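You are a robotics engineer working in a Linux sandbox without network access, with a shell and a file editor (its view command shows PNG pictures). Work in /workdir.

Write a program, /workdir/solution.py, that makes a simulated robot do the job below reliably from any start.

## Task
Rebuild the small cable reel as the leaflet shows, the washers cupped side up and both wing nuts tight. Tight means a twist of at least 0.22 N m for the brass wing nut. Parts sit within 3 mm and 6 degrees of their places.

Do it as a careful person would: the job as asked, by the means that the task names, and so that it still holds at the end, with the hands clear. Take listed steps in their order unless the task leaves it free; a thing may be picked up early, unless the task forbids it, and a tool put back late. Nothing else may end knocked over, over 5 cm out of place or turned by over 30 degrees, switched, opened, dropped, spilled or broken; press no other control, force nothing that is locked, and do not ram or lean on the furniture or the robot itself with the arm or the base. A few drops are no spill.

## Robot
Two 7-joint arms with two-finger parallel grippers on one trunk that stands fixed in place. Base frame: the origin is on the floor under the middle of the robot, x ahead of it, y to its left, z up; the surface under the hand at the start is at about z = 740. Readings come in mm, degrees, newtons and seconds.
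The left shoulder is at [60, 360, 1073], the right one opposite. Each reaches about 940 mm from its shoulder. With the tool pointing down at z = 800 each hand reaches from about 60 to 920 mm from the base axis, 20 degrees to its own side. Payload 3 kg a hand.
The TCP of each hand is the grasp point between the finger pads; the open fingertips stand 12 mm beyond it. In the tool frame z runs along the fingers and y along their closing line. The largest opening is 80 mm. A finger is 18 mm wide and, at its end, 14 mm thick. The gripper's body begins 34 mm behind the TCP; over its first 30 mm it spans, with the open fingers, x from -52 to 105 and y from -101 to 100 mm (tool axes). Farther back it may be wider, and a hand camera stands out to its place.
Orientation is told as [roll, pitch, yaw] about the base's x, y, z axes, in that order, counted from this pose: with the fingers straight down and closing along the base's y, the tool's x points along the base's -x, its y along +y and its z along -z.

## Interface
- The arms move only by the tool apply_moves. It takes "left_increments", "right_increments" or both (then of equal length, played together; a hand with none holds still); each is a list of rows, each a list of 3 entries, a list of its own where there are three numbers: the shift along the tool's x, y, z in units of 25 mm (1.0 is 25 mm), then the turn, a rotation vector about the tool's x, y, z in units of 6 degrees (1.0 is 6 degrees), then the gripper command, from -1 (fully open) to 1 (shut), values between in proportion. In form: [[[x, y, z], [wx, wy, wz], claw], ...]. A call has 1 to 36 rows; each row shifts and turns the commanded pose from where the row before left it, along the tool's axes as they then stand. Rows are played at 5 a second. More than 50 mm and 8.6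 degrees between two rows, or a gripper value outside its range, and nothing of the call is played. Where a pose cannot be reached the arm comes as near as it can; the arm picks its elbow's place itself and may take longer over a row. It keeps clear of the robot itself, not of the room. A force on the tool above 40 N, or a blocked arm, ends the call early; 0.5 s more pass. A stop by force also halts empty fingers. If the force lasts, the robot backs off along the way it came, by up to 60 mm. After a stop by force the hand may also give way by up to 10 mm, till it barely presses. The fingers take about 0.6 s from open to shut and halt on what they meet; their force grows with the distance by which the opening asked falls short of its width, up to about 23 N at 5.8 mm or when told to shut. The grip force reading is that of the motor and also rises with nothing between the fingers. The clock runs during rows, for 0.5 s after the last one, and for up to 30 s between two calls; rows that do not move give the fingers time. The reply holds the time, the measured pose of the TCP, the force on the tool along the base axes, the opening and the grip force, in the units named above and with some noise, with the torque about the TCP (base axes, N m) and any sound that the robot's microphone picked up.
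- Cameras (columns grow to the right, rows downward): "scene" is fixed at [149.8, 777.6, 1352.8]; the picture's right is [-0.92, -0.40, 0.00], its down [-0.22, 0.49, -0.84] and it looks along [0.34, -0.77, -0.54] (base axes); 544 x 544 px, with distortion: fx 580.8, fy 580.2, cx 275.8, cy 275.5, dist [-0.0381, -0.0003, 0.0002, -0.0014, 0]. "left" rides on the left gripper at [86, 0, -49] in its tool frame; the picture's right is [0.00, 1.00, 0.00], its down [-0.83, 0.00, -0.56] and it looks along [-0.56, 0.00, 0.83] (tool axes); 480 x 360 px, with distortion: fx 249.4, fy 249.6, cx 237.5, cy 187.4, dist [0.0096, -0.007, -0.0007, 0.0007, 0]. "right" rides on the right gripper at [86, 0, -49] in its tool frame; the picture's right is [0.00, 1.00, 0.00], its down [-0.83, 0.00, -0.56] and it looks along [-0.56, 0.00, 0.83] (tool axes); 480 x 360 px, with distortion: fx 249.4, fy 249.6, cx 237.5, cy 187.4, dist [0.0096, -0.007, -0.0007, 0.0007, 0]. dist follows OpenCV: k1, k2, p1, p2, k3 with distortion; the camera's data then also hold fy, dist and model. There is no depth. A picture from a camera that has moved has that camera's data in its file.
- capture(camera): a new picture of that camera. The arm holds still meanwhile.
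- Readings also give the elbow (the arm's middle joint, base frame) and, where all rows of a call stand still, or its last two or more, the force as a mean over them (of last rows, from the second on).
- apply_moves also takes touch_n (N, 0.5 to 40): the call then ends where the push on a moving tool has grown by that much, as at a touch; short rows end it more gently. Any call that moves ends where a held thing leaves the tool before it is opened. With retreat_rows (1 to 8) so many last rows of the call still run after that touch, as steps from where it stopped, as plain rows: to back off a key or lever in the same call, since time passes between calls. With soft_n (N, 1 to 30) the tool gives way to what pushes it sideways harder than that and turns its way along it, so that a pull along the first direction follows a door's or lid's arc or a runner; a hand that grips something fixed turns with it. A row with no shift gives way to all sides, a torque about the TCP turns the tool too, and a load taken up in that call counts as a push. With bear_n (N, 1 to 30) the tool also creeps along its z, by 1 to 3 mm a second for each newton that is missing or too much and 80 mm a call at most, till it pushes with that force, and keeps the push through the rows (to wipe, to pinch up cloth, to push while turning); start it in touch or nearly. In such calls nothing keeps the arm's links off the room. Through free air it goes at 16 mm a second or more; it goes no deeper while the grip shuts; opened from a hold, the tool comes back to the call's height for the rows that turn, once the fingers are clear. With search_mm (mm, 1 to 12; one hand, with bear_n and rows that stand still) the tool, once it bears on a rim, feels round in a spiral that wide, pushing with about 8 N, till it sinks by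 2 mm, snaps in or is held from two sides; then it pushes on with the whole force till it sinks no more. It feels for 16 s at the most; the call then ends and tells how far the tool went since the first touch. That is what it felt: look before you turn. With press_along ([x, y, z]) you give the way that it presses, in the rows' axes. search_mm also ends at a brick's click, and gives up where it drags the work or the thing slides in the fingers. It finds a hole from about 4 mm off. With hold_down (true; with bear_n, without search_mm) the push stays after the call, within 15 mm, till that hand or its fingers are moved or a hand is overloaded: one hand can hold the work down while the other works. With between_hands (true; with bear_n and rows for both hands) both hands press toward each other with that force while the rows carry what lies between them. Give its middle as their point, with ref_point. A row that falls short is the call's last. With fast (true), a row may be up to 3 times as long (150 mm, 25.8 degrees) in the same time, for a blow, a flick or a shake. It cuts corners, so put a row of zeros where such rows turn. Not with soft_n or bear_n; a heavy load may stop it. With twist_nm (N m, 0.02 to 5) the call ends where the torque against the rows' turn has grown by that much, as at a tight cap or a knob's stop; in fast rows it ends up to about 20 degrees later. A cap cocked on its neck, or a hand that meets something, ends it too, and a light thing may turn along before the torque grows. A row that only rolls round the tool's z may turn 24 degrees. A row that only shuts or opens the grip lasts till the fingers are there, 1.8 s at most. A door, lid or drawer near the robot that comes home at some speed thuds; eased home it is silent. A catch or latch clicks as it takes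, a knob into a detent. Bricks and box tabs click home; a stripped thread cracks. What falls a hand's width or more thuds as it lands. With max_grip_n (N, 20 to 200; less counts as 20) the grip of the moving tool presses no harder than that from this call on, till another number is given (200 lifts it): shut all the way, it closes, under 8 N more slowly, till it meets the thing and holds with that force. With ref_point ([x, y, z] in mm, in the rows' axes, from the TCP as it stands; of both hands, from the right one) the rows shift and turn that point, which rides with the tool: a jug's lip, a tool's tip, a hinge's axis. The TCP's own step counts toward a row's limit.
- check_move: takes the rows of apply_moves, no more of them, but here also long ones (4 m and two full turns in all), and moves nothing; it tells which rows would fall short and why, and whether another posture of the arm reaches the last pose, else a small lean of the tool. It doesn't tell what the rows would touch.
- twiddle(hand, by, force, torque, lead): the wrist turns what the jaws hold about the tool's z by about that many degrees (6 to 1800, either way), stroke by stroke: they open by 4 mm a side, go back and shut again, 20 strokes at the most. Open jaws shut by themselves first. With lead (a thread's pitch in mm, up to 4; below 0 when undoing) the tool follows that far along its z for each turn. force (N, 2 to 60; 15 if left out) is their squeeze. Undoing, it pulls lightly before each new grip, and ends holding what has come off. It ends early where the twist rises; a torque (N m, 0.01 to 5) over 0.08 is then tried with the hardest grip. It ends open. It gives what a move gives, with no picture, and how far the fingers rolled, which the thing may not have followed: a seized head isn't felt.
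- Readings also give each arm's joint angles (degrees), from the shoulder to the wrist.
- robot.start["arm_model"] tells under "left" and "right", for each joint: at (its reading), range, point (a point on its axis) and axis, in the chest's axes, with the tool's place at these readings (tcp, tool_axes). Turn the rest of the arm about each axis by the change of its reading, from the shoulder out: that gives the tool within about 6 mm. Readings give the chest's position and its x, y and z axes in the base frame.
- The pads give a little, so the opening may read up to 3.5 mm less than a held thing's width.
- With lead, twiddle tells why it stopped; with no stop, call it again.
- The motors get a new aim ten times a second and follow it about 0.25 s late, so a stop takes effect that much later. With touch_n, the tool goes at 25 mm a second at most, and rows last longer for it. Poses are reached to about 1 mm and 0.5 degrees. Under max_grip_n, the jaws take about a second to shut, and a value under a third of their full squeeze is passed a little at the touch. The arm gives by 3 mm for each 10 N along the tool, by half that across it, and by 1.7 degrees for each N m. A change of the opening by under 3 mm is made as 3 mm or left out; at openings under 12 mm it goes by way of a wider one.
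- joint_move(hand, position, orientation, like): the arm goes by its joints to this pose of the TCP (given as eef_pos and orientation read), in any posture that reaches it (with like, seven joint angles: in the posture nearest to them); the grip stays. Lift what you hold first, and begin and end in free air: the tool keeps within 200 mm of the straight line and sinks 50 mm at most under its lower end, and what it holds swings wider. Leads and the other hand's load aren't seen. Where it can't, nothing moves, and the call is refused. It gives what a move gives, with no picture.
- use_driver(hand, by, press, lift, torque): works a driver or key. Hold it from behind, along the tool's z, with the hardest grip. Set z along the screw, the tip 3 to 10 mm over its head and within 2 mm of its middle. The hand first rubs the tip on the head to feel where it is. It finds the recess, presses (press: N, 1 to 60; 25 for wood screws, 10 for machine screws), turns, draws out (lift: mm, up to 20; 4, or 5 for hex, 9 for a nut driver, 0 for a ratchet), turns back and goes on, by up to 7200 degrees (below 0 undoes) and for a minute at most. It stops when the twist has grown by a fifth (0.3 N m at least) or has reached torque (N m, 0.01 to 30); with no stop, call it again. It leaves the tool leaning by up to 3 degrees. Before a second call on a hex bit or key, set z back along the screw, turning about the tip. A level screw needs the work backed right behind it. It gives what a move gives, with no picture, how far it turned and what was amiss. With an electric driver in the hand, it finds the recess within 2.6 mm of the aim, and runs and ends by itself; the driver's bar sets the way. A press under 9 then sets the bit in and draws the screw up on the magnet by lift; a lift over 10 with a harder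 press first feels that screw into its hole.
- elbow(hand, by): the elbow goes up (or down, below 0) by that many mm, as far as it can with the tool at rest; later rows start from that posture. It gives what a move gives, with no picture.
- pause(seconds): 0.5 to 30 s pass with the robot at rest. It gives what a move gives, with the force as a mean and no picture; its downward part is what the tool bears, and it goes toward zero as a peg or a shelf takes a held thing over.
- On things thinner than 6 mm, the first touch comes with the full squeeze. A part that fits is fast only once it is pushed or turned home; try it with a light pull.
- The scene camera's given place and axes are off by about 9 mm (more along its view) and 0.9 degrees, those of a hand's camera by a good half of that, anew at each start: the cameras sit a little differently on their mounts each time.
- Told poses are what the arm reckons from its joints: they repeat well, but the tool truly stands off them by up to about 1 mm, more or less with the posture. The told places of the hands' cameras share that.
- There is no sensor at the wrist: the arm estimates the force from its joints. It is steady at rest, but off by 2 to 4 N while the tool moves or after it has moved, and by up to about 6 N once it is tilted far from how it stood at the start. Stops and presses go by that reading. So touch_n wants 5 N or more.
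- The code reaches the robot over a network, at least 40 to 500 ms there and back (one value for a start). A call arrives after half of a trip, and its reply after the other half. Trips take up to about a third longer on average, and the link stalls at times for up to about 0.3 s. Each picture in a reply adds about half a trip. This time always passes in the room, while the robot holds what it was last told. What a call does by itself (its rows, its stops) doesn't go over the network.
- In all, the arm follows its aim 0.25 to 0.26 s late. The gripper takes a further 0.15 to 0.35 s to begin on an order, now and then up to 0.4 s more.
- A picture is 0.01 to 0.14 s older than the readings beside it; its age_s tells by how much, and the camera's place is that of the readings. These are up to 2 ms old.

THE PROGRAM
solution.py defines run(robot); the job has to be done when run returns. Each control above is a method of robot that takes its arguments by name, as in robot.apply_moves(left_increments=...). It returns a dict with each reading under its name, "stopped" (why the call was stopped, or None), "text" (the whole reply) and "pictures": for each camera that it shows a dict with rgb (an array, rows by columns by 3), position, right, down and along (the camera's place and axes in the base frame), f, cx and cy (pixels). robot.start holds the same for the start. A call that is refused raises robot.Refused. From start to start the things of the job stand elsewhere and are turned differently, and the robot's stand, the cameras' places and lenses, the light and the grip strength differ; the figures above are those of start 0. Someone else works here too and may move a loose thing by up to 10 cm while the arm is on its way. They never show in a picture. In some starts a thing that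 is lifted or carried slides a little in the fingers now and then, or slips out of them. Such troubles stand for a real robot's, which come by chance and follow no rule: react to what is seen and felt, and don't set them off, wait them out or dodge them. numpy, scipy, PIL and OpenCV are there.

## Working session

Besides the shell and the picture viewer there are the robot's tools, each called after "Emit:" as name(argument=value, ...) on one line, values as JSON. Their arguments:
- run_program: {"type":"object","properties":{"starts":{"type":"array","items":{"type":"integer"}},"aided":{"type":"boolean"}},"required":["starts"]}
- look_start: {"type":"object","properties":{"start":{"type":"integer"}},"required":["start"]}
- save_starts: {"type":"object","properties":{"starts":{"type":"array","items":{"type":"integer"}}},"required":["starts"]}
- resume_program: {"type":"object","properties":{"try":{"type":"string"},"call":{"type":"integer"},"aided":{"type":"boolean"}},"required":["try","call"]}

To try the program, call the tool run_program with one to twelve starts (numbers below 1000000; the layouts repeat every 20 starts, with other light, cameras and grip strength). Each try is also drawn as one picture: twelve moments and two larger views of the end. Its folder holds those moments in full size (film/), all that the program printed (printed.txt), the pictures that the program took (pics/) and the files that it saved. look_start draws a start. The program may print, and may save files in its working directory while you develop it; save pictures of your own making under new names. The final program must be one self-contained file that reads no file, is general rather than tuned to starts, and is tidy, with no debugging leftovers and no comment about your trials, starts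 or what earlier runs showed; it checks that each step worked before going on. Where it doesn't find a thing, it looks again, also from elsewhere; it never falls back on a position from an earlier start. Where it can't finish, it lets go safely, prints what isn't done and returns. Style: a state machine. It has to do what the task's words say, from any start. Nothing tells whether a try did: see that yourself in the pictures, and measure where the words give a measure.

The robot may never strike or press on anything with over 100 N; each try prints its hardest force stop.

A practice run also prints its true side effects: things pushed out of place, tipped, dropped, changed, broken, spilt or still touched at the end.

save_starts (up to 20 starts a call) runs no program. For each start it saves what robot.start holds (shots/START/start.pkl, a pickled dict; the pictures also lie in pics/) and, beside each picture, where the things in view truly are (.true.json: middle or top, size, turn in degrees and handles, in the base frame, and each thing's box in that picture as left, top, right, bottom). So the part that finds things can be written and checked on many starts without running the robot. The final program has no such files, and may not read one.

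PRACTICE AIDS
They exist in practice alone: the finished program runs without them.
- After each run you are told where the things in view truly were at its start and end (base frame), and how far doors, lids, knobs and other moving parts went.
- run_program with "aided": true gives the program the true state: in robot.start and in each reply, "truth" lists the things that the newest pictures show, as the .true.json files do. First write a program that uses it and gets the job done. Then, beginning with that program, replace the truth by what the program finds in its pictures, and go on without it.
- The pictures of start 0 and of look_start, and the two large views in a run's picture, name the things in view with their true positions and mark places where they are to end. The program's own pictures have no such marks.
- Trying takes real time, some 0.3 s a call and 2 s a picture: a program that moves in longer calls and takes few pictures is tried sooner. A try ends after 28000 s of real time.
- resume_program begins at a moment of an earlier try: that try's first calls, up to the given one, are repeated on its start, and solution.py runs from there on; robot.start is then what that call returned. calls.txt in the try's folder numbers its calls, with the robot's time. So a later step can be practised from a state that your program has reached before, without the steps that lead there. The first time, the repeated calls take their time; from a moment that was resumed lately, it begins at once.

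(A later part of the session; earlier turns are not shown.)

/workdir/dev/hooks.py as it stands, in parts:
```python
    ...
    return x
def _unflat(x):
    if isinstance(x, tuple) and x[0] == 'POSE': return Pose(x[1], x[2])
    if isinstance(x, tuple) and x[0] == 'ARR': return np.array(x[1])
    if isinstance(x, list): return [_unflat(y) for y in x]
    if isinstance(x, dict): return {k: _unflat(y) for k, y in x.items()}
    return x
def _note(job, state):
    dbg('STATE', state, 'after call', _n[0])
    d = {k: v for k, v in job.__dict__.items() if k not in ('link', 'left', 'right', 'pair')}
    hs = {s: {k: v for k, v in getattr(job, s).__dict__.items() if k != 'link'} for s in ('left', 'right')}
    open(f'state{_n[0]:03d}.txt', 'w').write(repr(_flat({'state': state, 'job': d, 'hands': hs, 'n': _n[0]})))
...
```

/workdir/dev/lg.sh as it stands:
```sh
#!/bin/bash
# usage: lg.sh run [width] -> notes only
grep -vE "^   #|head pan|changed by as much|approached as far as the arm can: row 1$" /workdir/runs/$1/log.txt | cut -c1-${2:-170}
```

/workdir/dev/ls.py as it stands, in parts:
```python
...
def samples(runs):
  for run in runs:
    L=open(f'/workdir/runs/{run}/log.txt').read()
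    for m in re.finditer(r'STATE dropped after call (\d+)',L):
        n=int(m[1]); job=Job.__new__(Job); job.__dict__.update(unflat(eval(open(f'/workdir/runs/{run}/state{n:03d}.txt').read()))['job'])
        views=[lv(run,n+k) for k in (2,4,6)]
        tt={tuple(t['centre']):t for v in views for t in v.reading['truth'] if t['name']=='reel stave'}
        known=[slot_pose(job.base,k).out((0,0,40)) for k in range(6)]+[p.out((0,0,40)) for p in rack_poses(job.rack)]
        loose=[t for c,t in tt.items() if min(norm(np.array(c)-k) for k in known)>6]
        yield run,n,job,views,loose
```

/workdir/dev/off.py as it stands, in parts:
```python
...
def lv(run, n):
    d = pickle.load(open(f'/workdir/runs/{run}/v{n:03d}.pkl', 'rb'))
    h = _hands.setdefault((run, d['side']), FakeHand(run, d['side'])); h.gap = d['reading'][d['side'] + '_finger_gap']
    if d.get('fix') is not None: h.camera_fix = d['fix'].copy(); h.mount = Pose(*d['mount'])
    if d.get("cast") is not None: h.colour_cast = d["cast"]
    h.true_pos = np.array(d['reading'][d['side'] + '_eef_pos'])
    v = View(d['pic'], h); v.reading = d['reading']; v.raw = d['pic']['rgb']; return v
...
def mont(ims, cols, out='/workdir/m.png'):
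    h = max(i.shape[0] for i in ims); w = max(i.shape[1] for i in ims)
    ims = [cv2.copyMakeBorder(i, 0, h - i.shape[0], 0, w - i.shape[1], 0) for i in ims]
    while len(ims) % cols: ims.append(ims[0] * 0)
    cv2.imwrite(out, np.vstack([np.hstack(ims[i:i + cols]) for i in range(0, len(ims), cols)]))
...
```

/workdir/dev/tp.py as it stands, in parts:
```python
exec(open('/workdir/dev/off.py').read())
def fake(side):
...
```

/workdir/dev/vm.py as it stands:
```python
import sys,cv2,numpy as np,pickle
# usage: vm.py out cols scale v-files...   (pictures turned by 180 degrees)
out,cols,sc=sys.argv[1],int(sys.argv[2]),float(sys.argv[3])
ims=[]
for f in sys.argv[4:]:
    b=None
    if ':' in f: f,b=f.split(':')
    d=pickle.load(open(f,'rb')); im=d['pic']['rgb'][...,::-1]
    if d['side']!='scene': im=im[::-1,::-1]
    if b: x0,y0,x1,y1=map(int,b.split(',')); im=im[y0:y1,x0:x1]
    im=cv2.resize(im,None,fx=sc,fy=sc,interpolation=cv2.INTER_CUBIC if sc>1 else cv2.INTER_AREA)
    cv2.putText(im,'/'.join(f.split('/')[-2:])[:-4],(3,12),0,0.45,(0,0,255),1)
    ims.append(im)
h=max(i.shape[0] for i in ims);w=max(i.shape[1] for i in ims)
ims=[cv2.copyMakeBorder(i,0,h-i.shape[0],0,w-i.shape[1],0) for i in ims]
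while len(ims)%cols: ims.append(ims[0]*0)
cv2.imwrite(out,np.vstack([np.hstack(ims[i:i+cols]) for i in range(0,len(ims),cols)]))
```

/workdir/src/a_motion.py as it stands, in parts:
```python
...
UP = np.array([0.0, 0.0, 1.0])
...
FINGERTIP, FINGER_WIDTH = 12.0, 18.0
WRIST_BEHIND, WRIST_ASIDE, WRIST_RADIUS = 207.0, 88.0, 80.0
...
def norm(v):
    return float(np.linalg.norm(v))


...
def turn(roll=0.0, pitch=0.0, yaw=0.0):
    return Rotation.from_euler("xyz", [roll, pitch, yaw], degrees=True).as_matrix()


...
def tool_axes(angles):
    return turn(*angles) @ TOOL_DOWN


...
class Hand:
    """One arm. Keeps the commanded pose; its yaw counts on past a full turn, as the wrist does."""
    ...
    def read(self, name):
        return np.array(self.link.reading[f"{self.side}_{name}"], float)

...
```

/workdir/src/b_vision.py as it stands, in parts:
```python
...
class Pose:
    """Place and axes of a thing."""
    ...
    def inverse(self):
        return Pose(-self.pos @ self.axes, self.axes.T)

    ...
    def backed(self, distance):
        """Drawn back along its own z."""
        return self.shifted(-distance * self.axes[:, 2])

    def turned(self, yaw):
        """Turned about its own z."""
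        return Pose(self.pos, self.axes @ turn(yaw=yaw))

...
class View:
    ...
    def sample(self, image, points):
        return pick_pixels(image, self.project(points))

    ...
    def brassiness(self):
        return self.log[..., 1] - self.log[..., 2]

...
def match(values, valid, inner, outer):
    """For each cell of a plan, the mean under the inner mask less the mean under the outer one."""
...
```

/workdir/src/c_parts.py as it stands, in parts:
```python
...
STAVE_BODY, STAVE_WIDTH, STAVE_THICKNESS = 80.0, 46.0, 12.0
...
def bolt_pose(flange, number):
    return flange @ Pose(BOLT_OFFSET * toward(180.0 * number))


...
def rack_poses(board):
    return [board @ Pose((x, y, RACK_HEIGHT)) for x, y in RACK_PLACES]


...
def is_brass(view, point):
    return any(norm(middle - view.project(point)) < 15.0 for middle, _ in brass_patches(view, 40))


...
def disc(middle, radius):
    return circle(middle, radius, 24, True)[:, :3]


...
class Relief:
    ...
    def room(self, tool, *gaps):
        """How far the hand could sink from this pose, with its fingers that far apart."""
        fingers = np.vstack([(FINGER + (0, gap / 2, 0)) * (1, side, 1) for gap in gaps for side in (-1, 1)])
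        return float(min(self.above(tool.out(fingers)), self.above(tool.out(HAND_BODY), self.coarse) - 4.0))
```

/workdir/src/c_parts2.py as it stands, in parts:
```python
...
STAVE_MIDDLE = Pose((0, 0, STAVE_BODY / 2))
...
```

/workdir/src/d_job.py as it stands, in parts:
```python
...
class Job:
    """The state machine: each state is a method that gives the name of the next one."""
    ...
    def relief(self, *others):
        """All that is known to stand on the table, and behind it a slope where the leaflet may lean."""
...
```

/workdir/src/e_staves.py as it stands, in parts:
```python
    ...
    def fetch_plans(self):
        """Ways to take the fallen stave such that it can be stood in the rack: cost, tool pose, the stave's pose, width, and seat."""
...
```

```bash
cd /workdir; grep -n -B9 -A6 "passed its limit\|204" runs/042_start0/log.txt | grep -v "NEW\|capture" | grep -B9 -A5 ">>.*\(limit\|204\)" | cut -c1-250 | head -40; grep -n "204 N" runs/042_start0/calls.txt | head -2
```

```text
776-  stroke 6 [428.7  -3.2 865.8] [-5.5 -5.5 21.2] 0.06 14.4
777-   #514 t1167.8 apply r n2 p[428.7,-3.2,865.8] o[0.1,-0.2,19.5] F[-1.1,-1.2,5.4] T[0.01,-0.25,0.06] g14.4/23.1 j[58,14,-13,135,6,31,20] e[159,-238,1359] 
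778-   #515 t1169.3 apply r n1 p[428.7,-3.2,865.7] o[0.1,0.2,19.2] F[-0.3,-0.1,0.9] T[0.05,-0.14,-0.03] g52.5/0.1 j[58,14,-13,135,6,31,20] e[160,-238,1359] 
779-   #516 t1175.0 apply r n24 p[429.1,-3.0,870.0] o[-0.3,-0.1,-160.8] F[-0.4,0.0,2.2] T[0.07,-0.09,-0.08] g52.5/0.2 j[34,14,10,135,-4,32,-152] e[180,-263,1361] 
780-   #517 t1176.6 apply r n3 p[429.0,-2.9,870.0] o[-0.3,-0.1,-160.9] F[-0.4,0.1,2.2] T[0.08,-0.09,-0.08] g52.5/0.1 j[34,14,10,135,-4,32,-152] e[180,-263,1361] 
781-   #518 t1178.3 apply r n1 p[429.1,-3.1,870.0] o[0.2,0.0,-160.5] F[0.2,-1.6,2.7] T[0.08,-0.12,-0.14] g14.4/23.6 j[34,14,10,135,-5,32,-152] e[180,-262,1361] 
782-   #519 t1180.0 apply r n4 p[429.6,-3.2,868.1] o[0.1,0.2,-160.5] F[-1.3,-3.1,15.0] T[0.01,-0.1,-0.07] g14.4/23.5 j[34,14,10,135,-5,31,-152] e[181,-262,1360] 
783-   #520 t1181.8 apply r n4 p[429.7,-3.1,866.5] o[0.1,0.2,-160.5] F[-1.3,-3.5,16.4] T[-0.04,-0.04,-0.08] g14.4/23.6 j[34,14,10,135,-5,31,-152] e[182,-261,1359] 
784-   #521 t1183.9 apply r n4 p[430.8,-2.8,865.9] o[0.1,-0.3,-160.5] F[-5.5,-3.0,7.5] T[0.09,-0.35,-0.08] g14.4/23.4 j[34,15,10,134,-5,32,-152] e[184,-261,1358] 
785:      >> stopped in row 4 (right hand): the force on the tool passed its limit at 204 N (the readings are from after the stop); the commanded pose is now the measured one
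786-   #522 t1185.7 apply r n4 p[430.8,-2.8,865.9] o[0.1,-0.3,-160.4] F[-7.9,-6.5,18.8] T[0.06,-0.25,-0.11] g14.4/23.4 j[34,15,10,134,-5,32,-152] e[184,-261,1358] 
787-   #523 t1187.4 apply r n4 p[430.8,-2.7,865.9] o[0.1,-0.3,-160.4] F[-8.6,-7.2,21.0] T[0.04,-0.25,-0.1] g14.4/22.7 j[34,15,10,134,-5,32,-152] e[184,-260,1358] 
788-   #524 t1196.4 apply r n33 p[429.1,-1.2,865.8] o[0.0,0.1,78.2] F[-0.7,0.8,3.3] T[-0.03,-0.2,-0.04] g14.4/22.8 j[52,14,-8,134,4,31,-37] e[166,-242,1359] {'twist_nm': 0.3}
789-      >> stopped in row 22 (right hand): the torque grew by the amount asked; the commanded pose is now the measured one
--
```

```bash
cd /workdir && bash dev/lg.sh 042_start0 100 | grep -v NEW | awk '/STATE run_down/{f=1} /STATE find_nut/{f=0} f' | grep -v "stroke [0-9] \|torque grew" | paste - - | cut -c1-150 | head -70
```

```text
STATE run_down after call 263	  reel seen [-0.35 -0.51  0.36] -0.07 0.94
  nut on bolt [ 0.09  1.29 -9.31] 2.46 13.82 0.2815796	  stroke 10 [479.   39.6 868.6] [-8.6 -1.3 21.6] -0.06 14.1
  stroke 11 [480.7  39.9 867.7] [-5.9 -2.2 22.4] 0.06 14.1	  swing [ 1.52  3.64 -0.37] -3.1 0.78
  twist 0.02 [-3.8 -3.9 17.7]	  swing [-0.02  0.09 -0.36] 0.06 0.77
  twist -0.0 [-2.5 -7.3 19.9]	  swing [ 0.13  0.23 -0.52] -0.02 0.8
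  twist 0.06 [-2.3 -5.7 19.9]	  swing [-0.25  0.04 -0.5 ] -0.09 0.81
  twist 0.01 [-0.9 -4.6 21. ]	  swing [ 0.01 -0.05 -0.56] 0.01 0.83
  swing [-0.19 -0.07 -0.18] 0.19 0.75	  twist 0.2 [-4.4 -5.2 21.4]
  swing [1.   0.82 0.03] -0.42 0.65	  twist 0.12 [-5.4 -3.7 20.9]
  swing [-0.31  0.27  0.02] -0.21 0.61	  twist 0.19 [-4.1 -4.  19.7]
  swing [-0.09  0.42  0.12] -0.35 0.76	  twist 0.33 [-2.6 -3.4 18. ]
  swing [-0.2  -0.18 -0.31] -0.13 0.76	  twist 0.35 [-3.9 -5.5 22.9]
  swing [ 0.03  0.07 -0.41] -0.11 0.87	  twist 0.51 [-3.6 -4.2 19.9]
  swing [ 0.08  0.3  -0.47] -0.42 0.86	  twist 0.52 [-3.5 -2.4 19.4]
  swing [-0.01 -0.02 -0.44] -0.09 0.86	  stroke 12 [483.2  41.7 867.7] [-3.5 -2.4 19.4] 0.53 15.2
  reel located (array([-1.61, -1.22, -0.23]), -1.081206887677638)	  reel seen [ 0.76  0.33 -0.44] -0.01 0.88
  nut on bolt [  0.5   -0.53 -16.61] 0.7 100.88 0.50223446	STATE run_down after call 441
  reel seen [-1.11 -0.93 -0.29] 0.07 0.95	  nut on bolt [ 0.28  0.4  -9.18] 2.3 14.46 0.3187059
      >> stopped in row 4 (right hand): the force on the tool passed its limit at 204 N (the reading	  swing [2.84 5.77 0.05] -5.17 0.75
  twist 0.12 [-8.5 -4.8 19.5]	  swing [0.2  0.07 0.08] -0.1 0.77
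  twist 0.06 [-9.4 -2.  18.9]	  swing [0.53 0.18 0.03] -0.15 0.82
  twist 0.08 [-10.7  -3.7  21.7]	  swing [0.18 0.03 0.01] -0.03 0.84
  twist 0.02 [-11.   -1.6  21.2]	  swing [0.04 0.18 0.15] -0.08 0.87
  swing [ 3.25 -0.24  0.53] -2.27 0.66	  twist -0.02 [-5.9 -6.  22.6]
  swing [0.22 0.05 0.5 ] -0.12 0.64	  twist 0.0 [-5.1 -5.7 21. ]
  swing [ 0.07 -0.03  0.4 ] -0.05 0.69	  twist 0.08 [-4.3 -5.2 20.7]
  swing [0.06 0.01 0.47] 0.03 0.67	  twist 0.07 [-2.8 -4.7 20.5]
  swing [-0.08  0.24  0.62] -0.24 0.74	  stroke 10 [437.7   7.9 866.2] [ 2.8 -0.9 20.9] -0.02 14.4
  stroke 11 [435.5   7.8 867.5] [-0.5 -4.9 18.1] 0.11 14.1	  swing [ 1.44 -1.52  0.48] -5.7 0.76
  twist 0.16 [-8.2 -5.  20.1]	  swing [0.09 0.07 0.59] -0.17 0.8
  twist 0.22 [-4.3 -1.9 18.8]	  swing [2.44 0.56 0.51] -1.35 0.7
  twist 0.31 [-4.7 -1.7 21.6]	  swing [ 0.13 -0.12  0.82] 0.23 0.89
  twist 0.4 [-5.9 -2.2 22.7]	  swing [-0.03 -0.1   0.77] -0.04 0.93
  twist 0.4 [-3.9 -1.9 23.3]	  swing [-0.04 -0.03  0.73] -0.01 0.92
  stroke 12 [436.5   8.1 867.7] [-3.9 -1.9 23.3] 0.41 15.5	  reel located (array([-0.26, -4.11,  0.9 ]), -3.5235021803458437)
  reel seen [0.35 1.13 0.14] 0.05 0.94	  nut on bolt [  1.33   0.03 -17.2 ] 2.77 153.88 0.70338225
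STATE tighten after call 614	  reel seen [ 0.27 -0.45  0.52] -0.04 0.91
  nut on bolt [  0.2   -0.62 -16.61] 0.86 84.68 0.49177116	  swing [ 0.7   0.29 -0.01] -0.1 0.71
  twist 0.06 [-5.  -3.5 19.4]	  swing [-0.26 -0.04 -0.04] 0.25 0.66
  twist 0.07 [-5.1 -2.9 19.2]	  swing [ 0.01 -0.01 -0.31] -0.18 0.7
  twist -0.01 [-6.3 -4.6 20. ]	  swing [-0.09 -0.02 -0.37] 0.01 0.73
  twist 0.01 [-4.5 -2.  19.7]	  swing [ 0.07 -0.25 -0.37] 0.0 0.85
  swing [ 0.22  0.2  -0.33] -0.58 0.88	  twist 0.28 [-5.4 -5.4 20.8]
  swing [ 1.58  1.75 -0.33] -0.79 0.61	  twist 0.36 [-5.5 -3.1 19. ]
  swing [-1.43  3.37  0.29] -4.7 0.7	  reel seen [-1.02 -0.21 -0.6 ] -0.66 0.97
  nut on bolt [  1.27  -0.11 -17.14] 2.62 147.34 0.68561673	  swing [1.1  1.47 0.55] -0.1 0.78
  twist -0.04 [-6.9 -7.7 21.3]	  swing [0.07 0.24 0.51] -0.09 0.7
  twist 0.07 [-3.9 -8.8 21.8]	  swing [ 0.05 -0.11  0.56] -0.03 0.73
  twist 0.09 [-5.1 -7.9 21.6]	  swing [0.04 0.04 0.51] 0.03 0.69
  twist 0.03 [-5.3 -7.9 21.6]	  swing [0.07 0.02 0.51] -0.08 0.78
  swing [ 0.49 -0.38  0.73] -1.0 0.88	  twist 0.35 [-2.8 -1.5 16.3]
  swing [0.96 0.02 0.63] -1.22 0.87	  twist 0.63 [-5.3 -5.2 22.1]
  swing [ 0.04 -0.02  0.55] -0.11 0.93	  twist 0.61 [-5.3 -3.7 21.8]
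  swing [ 0.11 -0.02  0.46] -0.12 0.95	STATE finish after call 676
  reel located (array([-0.83, -3.2 ,  0.7 ]), -2.2907167157587196)	  reel seen [0.71 0.74 0.44] 0.03 0.89
  nut on bolt [ -0.01  -0.59 -16.57] 1.11 71.96 0.5183672	  reel seen [-0.49  0.22 -0.72] 0.0 0.91
  nut on bolt [  1.11  -0.61 -16.87] 0.62 133.79 0.5866365	STATE None after call 687
```

View /workdir/runs/042_start0/film.png

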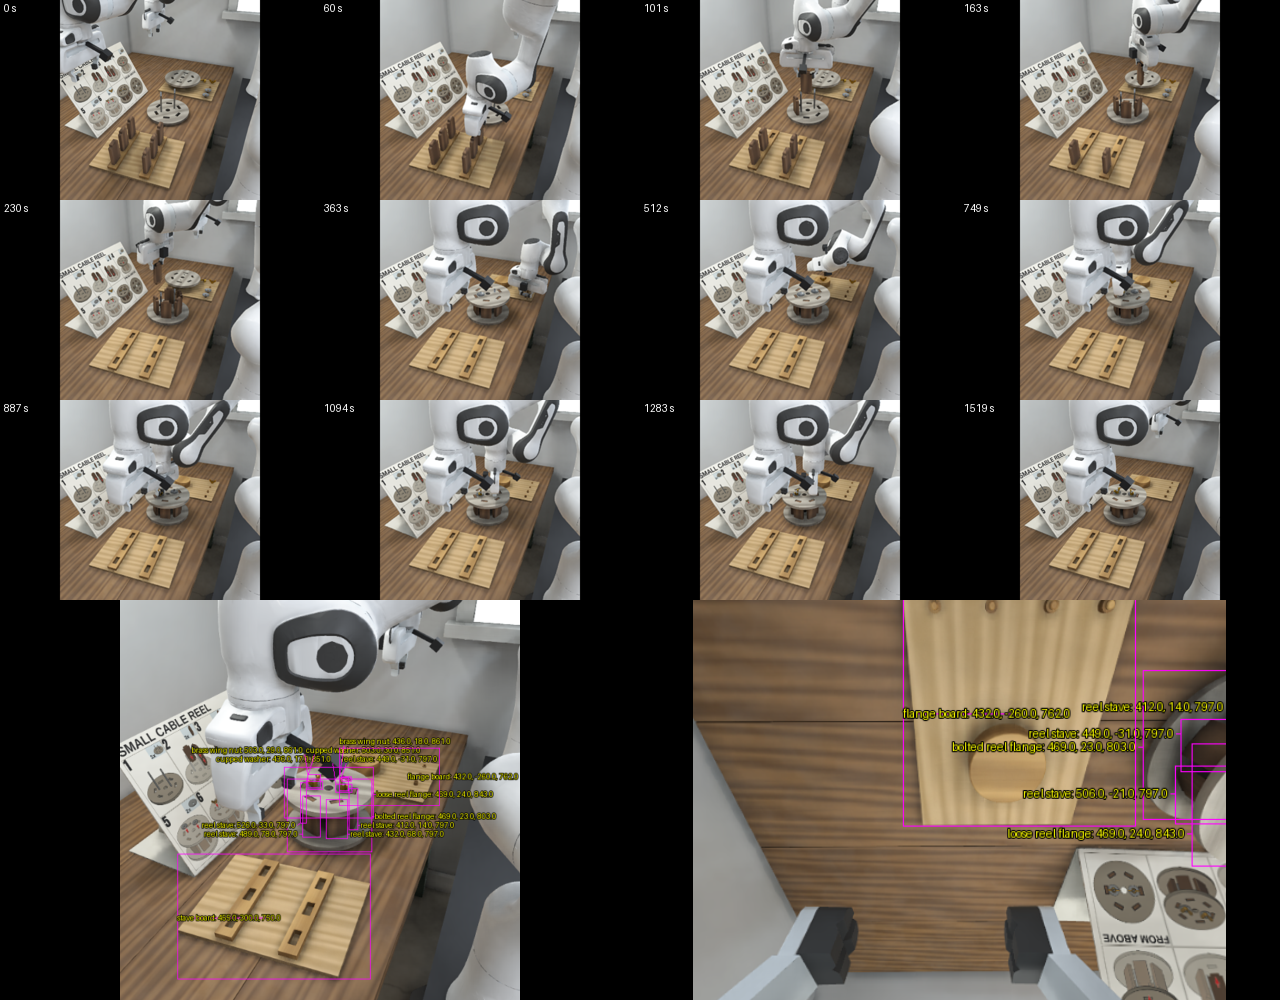

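```bash
cd /workdir && bash dev/lg.sh 042_start3 130 | grep -v "NEW.*stave" | grep -B7 -A14 "TROUBLE run_down"; echo ==== 10; bash dev/lg.sh 042_start10 170 | grep -B5 -A2 "TROUBLE \(take_nut\|run_down\)" | head -40; echo ==== 16;  bash dev/lg.sh 042_start16 150 | grep -B5 -A1 "TROUBLE \(take_nut\|run_down\)" | head -24
```

```text
  stroke 8 [654.7  13.3 868.5] [ 5.7 -5.7 17.4] -0.04 14.3
  stroke 9 [650.1  18.1 867.3] [-1.9 -0.5 16.8] 0.04 14.3
  stroke 10 [654.6  14.5 869.1] [ 8.6  1.7 14.6] 0.08 13.9
  stroke 11 [649.9  18.7 868.2] [-4.1  1.4 19.7] 0.12 13.9
      >> stopped in row 6 (right hand): the torque grew by the amount asked; the commanded pose is now the measured one
   NEW 355 bolted reel flange [623.  19. 803.] 178.0 0
  swing [-1.29 -1.11 -0.16] 1.94 0.15
TROUBLE run_down the reel has slipped
STATE check_small_parts after call 355
  reel located (array([6.66, 4.31, 0.01]), -2.6684012754297157)
  washer placed [ 0.42 -0.22  0.83] 0.49 0.71
  washer placed [ 0.31 -0.42  0.25] 1.82 0.92
  on [0, 1] []
STATE find_nut after call 360
  board [ 634.02 -260.71  749.  ] 0.25 1.0
  nuts [array([ 521.66, -286.84,  771.02])]
STATE take_nut after call 362
  nut found [ 521.97 -286.82  760.78] 1.1 0.45 -0.01 0.11556785
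  nut grip -35.27 [ 522.05 -286.92  768.78] 0.56 38.6 10.0 set_nut
  nut seen [ 0.04  0.48 -0.22] 0.04749896
  down [ 0.42 -0.02  0.92]
  gap 37.6
==== 10
STATE find_nut after call 294
  board [ 731.81 -260.04  749.  ] 0.24 0.8
  nuts [array([ 652.72, -351.45,  756.3 ]), array([ 711.1 , -377.28,  747.51])]
STATE take_nut after call 296
  nut found [ 710.7  -376.66  747.56] 88.16 -149.77 -0.28 0.03068982
TROUBLE take_nut there is no room to take the wing nut
STATE check_small_parts after call 300
  reel located (array([-0.43,  0.53,  0.85]), -0.25873120112422043)
--
STATE find_nut after call 306
  board [ 731.84 -260.28  749.  ] 0.09 0.93
  nuts [array([ 652.77, -351.53,  756.81]), array([ 711.24, -377.92,  747.12])]
STATE take_nut after call 308
  nut found [ 710.85 -376.4   747.65] 87.33 -149.64 -0.27 0.035397056
TROUBLE take_nut there is no room to take the wing nut
STATE check_small_parts after call 312
  reel located (array([ 0.29, -0.29,  1.08]), -0.019524769028151923)
--
  swing [ 0.01 -0.04 -0.02] -0.02 0.91
  twist 0.15 [-6.1 -0.7 19.9]
  swing [ 0.26  0.01 -0.3 ] -0.02 0.89
  stroke 4 [746.4  67.4 868.6] [-8.7 -0.5 21.1] 0.09 14.0
      >> right hand out of reach, approached as far as the arm can: row 1 (row 1: the arm is stretched; short by 5.0 mm and 1.0 degrees)
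TROUBLE run_down the right hand did not get through: out of reach
STATE check_small_parts after call 687
  reel located (array([ 0.15, -0.07,  0.83]), 0.04909822498666472)
  on [0, 1] [0, 1]
STATE run_down after call 692
  reel seen [ 0.29 -0.05  0.08] 0.05 0.96
  nut on bolt [  0.23   1.01 -12.38] 1.95 164.01 0.22660172
      >> right hand out of reach, approached as far as the arm can: row 1 (row 1: the arm is stretched; short by 4.0 mm and 0.0 degrees)
TROUBLE run_down the right hand did not get through: out of reach
STATE check_small_parts after call 699
  reel located (array([-0.19,  0.13,  0.65]), -0.0010030630542701147)
--
      >> right hand out of reach, approached as far as the arm can: row 1 (row 1: the arm is stretched; short by 4.0 mm and 0.0 degrees)
  stroke 0 [747.3  66.1 869.7] [ 0.2 -0.8 13.8] 0.08 14.8
      >> right hand out of reach, approached as far as the arm can: row 1 (row 1: the arm is stretched; short by 5.0 mm and 0.0 degrees)
  stroke 1 [745.   68.7 868.1] [-5.1  4.8 14.2] 0.2 14.8
      >> right hand out of reach, approached as far as the arm can: row 21 (row 21: the arm is stretched; short by 2.0 mm and 8.0 degrees)
==== 16
   NEW 265 brass wing nut [ 504. -334.  794.] 21.0 0
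  nut found [ 503.46 -333.51  794.05] 0.98 21.6 -0.02 0.02377186
  nut grip -34.74 [ 503.59 -333.48  802.05] 0.94 38.6 10.0 set_nut
  nut seen [ 0.31  0.17 -0.52] 0.033096496
  down [-0.29 -0.26 11.85]
TROUBLE take_nut the fingers met something over the wing nut
STATE check_small_parts after call 271
--
  twist 0.04 [ -6.3 -10.6  18.5]
  swing [ 0.02  0.01 -0.15] 0.02 0.8
  stroke 9 [ 400.9 -108.4  865.6] [-8.7 -0.9 14. ] 0.02 14.4
  stroke 10 [ 399.8 -110.4  868.1] [ 2.3 -9.5 18.4] 0.09 14.2
  stroke 11 [ 396.4 -105.8  867.4] [-7.4  2.3 17. ] 0.05 14.0
TROUBLE run_down the fingers are not on the nut's barrel
STATE check_small_parts after call 439
--
STATE find_nut after call 476
  board [ 464.68 -350.33  749.  ] 1.42 0.94
  nuts [array([ 346.3 , -444.54,  756.46])]
STATE take_nut after call 478
  nut found [ 346.28 -444.01  756.25] 87.47 157.24 -0.33 0.024803406
TROUBLE take_nut there is no room to take the wing nut
STATE check_small_parts after call 482
--
```

```bash
cd /workdir && bash dev/lg.sh 042_start8 150 | sed -n '/TROUBLE/,$p' | grep -v "board\|^rack\|filled\|reel located\|STATE" | head -30
```

```text
TROUBLE set_stave the left hand did not get through: stopped in row 7 (left hand): the held thing left the tool; the commanded pose is now the measure
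   NEW 111 reel stave [575. 311. 763.] -178.0 90
  fallen? [575.57 310.35 762.45] 89.7 0.84 0.22
  fallen [575.74 311.15 762.23] 89.83 0.76 -0.52
  drag [43.47 11.65  0.  ] [575.74 311.15 780.63] 7.6
   NEW 134 reel stave [588. 313. 755.] 142.0 90
  fallen? [587.05 312.23 755.02] 89.09 0.75 0.27
  fallen [588.37 313.5  754.71] 89.62 0.82 -0.7
  drag [ 11.65 -43.47   0.  ] [588.37 313.5  772.71] 11.68
   NEW 159 reel stave [600. 270. 755.] 116.0 90
  fallen? [600.39 270.7  754.28] 90.46 0.8 0.32
  fallen [600.64 271.34 754.6 ] 90.74 0.76 -1.12
  drag [ -0. -45.   0.] [600.64 271.34 772.6 ] 11.57
   NEW 183 reel stave [602. 234. 753.] 92.0 98
  fallen? [603.18 234.27 758.27] 88.91 0.58 0.26
  fallen [602.28 234.99 752.78] 82.28 0.76 -0.25
  drag [ -0. -45.   0.] [602.28 234.99 770.84] 9.81
   NEW 208 reel stave [603. 207. 751.] 92.0 96
  fallen? [603.94 209.   754.7 ] 85.77 0.6 0.28
  fallen [602.63 208.86 751.68] 84.66 0.68 -0.42
  drag [ -0. -45.   0.] [602.63 208.86 769.71] 9.71
   NEW 232 reel stave [603. 198. 746.] -88.0 90
  fallen? [363.79 190.64 735.93] 88.57 0.6 0.25
  fallen [363.84 191.12 734.62] 90.54 0.55 -21.14
  fallen? [604.44 199.26 750.62] 89.8 0.56 0.29
  fallen [602.98 198.7  745.65] 90.39 0.74 -10.26
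  drag [ -0. -45.   0.] [602.98 198.7  763.66] 3.66
   NEW 263 reel stave [605. 159. 746.] -30.0 90
  fallen? [606.42 158.66 745.72] 90.68 0.7 0.36
  fallen [605.5  159.73 745.54] 90.27 0.69 -1.07
```

```bash
cd /workdir && cat > dev/st.py <<'E'
exec(open('/workdir/dev/off.py').read())
_src=open('/workdir/dev/hooks.py').read(); exec(_src[_src.index('def _unflat'):_src.index('def _note')])
def load(run,n):
    s=_unflat(eval(open(f'/workdir/runs/{run}/state{n:03d}.txt').read()))
    j=Job.__new__(Job); j.__dict__.update(s['job']); j.pair=None
    for side in ('left','right'):
        h=Hand.__new__(Hand); h.__dict__.update(s['hands'][side]); setattr(j,side,h)
    j.state=s['state']; return j
E
grep "STATE fetch" runs/042_start8/log.txt | tr '\n' ';'; cat > /tmp/t4.py <<'E'
exec(open('dev/st.py').read())
import re
ns=[int(x) for x in re.findall(r'STATE fetch_stave after call (\d+)',open('runs/042_start8/log.txt').read())]
for n in (ns[0],ns[1],ns[-1]):
    j=load('042_start8',n); relief=j.relief(); print(n,j.fallen.pos,j.fallen.yaw,j.fallen.tilt,j.rack.pos,len(list(j.fetch_plans())))
    for flip, side, pitch, place in itertools.product((0, 180), range(0, 360, 90), range(-68, 69, 4), (28.0,)):
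        stave = Pose(j.fallen.pos, j.fallen.axes @ turn(roll=flip))
        tips = stave @ Pose((0, 0, place), tool_axes((0, pitch, side)))
        width, lean = STAVE_THICKNESS if side % 180 else STAVE_WIDTH, 180 - tips.tilt
        if lean<42 and pitch%12==0:
            tool=tips.backed(FINGERTIP); st=stave@STAVE_MIDDLE.inverse(); held=tool.inverse()@st
            rooms=[(round(relief.room(rack_poses(j.rack)[k].turned(f)@held.inverse(),width,width+14)),round((rack_poses(j.rack)[k].turned(f)@held.inverse()).backed(WRIST_BEHIND).pos[0])) for k in (0,3) for f in (0,180)]
            print('  ',flip,side,pitch,round(lean),round(relief.room(tips.backed(FINGERTIP+1.5),width,width+10),1),rooms)
E
python3 /tmp/t4.py; python3 dev/vm.py m.png 3 1.0 runs/042_start3/v360.pkl:90,40,390,320 runs/042_start16/v480.pkl:90,40,390,320 runs/042_start10/v298.pkl:90,40,390,320
```

```text
STATE fetch_stave after call 125;STATE fetch_stave after call 150;STATE fetch_stave after call 174;STATE fetch_stave after call 199;STATE fetch_stave after call 223;STATE fetch_stave after call 254;STATE fetch_stave after call 277;STATE fetch_stave after call 301;STATE fetch_stave after call 326;125 [575.74 311.15 762.23] -178.21072061170742 89.82776989023972 [484.16 355.06 749.03] 0
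   0 0 -60 36 -91.7 [(8, 237), (8, 616), (8, 357), (-74, 736)]
   0 180 60 36 -91.7 [(56, 237), (56, 616), (56, 357), (-74, 736)]
   180 0 -60 36 -99.0 [(8, 237), (8, 616), (8, 357), (-74, 736)]
   180 180 60 36 -99.0 [(56, 237), (56, 616), (56, 357), (-74, 736)]
150 [588.37 313.5  754.71] 118.20677901185786 89.61913456191765 [484.1  354.91 749.03] 0
   0 0 -60 30 -63.0 [(8, 237), (8, 616), (8, 357), (-74, 736)]
   0 0 -48 42 -73.8 [(36, 264), (17, 589), (17, 384), (-42, 709)]
   0 180 48 42 -73.8 [(61, 264), (61, 589), (61, 384), (-28, 709)]
   0 180 60 30 -63.0 [(56, 237), (56, 616), (56, 357), (-74, 736)]
   180 0 -60 30 -64.0 [(8, 237), (8, 616), (8, 357), (-74, 736)]
   180 180 60 30 -64.0 [(56, 237), (56, 616), (56, 357), (-74, 736)]
326 [596.36 157.47 745.48] -161.33982894691295 90.3638391921764 [484.37 354.72 749.03] 0
   0 0 -60 30 -75.1 [(8, 238), (8, 617), (8, 358), (-74, 737)]
   0 180 60 30 -75.1 [(56, 238), (56, 617), (56, 358), (-74, 737)]
   180 0 -60 30 -124.1 [(8, 238), (8, 617), (8, 358), (-74, 737)]
   180 0 -48 42 -134.9 [(36, 265), (17, 590), (17, 384), (-42, 710)]
   180 180 48 42 -134.9 [(61, 265), (61, 590), (61, 384), (-28, 710)]
   180 180 60 30 -124.1 [(56, 238), (56, 617), (56, 358), (-74, 737)]
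```

View /workdir/m.png

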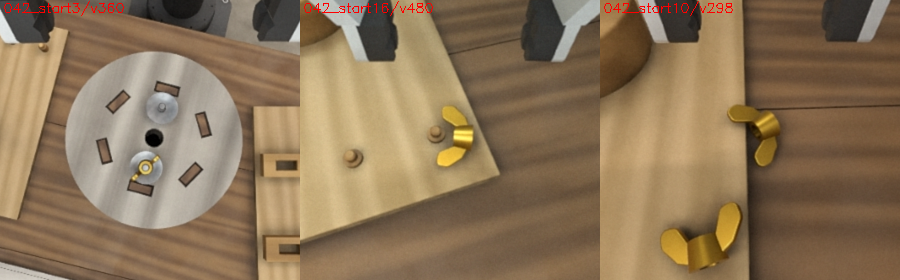

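```bash
cd /workdir && cat > /tmp/t5.py <<'E'
exec(open('dev/off.py').read())
import re
rows=[]
for run in sorted(glob.glob('runs/04[12]_*')):
    run=run.split('/')[1]; L=open(f'runs/{run}/log.txt').read().split('\n')
    last=None; seen=0
    for l in L:
        m=re.match(r'   #(\d+) capture right',l)
        if m: last=int(m.group(1))
        if 'reel located' in l and last and 'None' not in l and last>135:
            v=lv(run,last); T=v.reading.get('truth',[])
            b=[t for t in T if 'bolted' in t['name']]; top=[t for t in T if 'loose' in t['name'] and t['centre'][2]>835]
            if not b or not top or v.tool.pos[2]<950: continue
            base=Pose((*b[0]['centre'][:2],757),yaw=b[0]['yaw'])
            for k in (0,1):
                tip=bolt_pose(base,k).pos+109*UP
                has=any('nut' in t['name'] and norm(np.array(t['centre'])-tip)<12 for t in T)
                ring=np.vstack([disc(tip-4*UP,r) for r in (5,6,7,9,11,13)])
                br=v.sample(v.brassiness,ring)
                rows.append((run,has,is_brass(v,tip),round(float(np.percentile(br,90)),2),round(float(np.mean(br>0.4)),2)))
seen=set()
for r in rows:
    if r[:3] not in seen: seen.add(r[:3]); print(r)
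E
python3 /tmp/t5.py
```

```text
('041_start0', False, False, -0.08, 0.0)
('041_start13', False, False, -0.1, 0.0)
('041_start13', True, False, 0.51, 0.27)
('041_start13', True, True, 0.53, 0.35)
('041_start14', False, False, -0.09, 0.0)
('041_start9', False, False, -0.09, 0.0)
('042_start0', True, True, 0.55, 0.42)
('042_start0', False, False, -0.08, 0.0)
('042_start0', True, False, 0.52, 0.42)
('042_start10', False, False, -0.08, 0.0)
('042_start10', True, True, 0.56, 0.36)
('042_start13', False, False, -0.1, 0.0)
('042_start13', True, False, 0.53, 0.4)
('042_start13', True, True, 0.55, 0.37)
('042_start16', False, False, -0.06, 0.0)
('042_start16', True, True, 0.58, 0.39)
('042_start16', True, False, 0.53, 0.33)
('042_start3', False, False, -0.07, 0.0)
('042_start3', True, False, 0.51, 0.4)
('042_start3', True, True, 0.74, 0.63)
```

```bash
cd /workdir && cat > /tmp/t6.py <<'E'
exec(open('dev/off.py').read())
import re
ims=[]
for run in ('042_start0','042_start13','042_start16'):
    L=open(f'runs/{run}/log.txt').read().split('\n'); caps=[]; hits=[]
    for l in L:
        m=re.match(r'   #(\d+) capture right',l)
        if m: caps.append(int(m.group(1)))
        if 'nut on bolt' in l: hits.append((float(l.split()[-1]),caps[-2:]))
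    mis,ns=max(hits); print(run,mis,ns)
    for n in ns:
        v=lv(run,n); c=v.centre.astype(int); sl=(slice(c[1]-45,c[1]+45),slice(c[0]-45,c[0]+45))
        a=cv2.resize(v.raw[sl][::-1,::-1,::-1],None,fx=2,fy=2,interpolation=cv2.INTER_CUBIC)
        b=cv2.resize(cv2.applyColorMap((np.clip(v.brassiness[sl],0,1)*255).astype(np.uint8),cv2.COLORMAP_JET)[::-1,::-1],None,fx=2,fy=2)
        ims.append(np.vstack([a,b]))
mont(ims,6)
E
python3 /tmp/t6.py
```

```text
042_start0 0.70338225 [612, 614]
042_start13 0.6644736 [687, 689]
042_start16 0.6567391 [474, 476]
```

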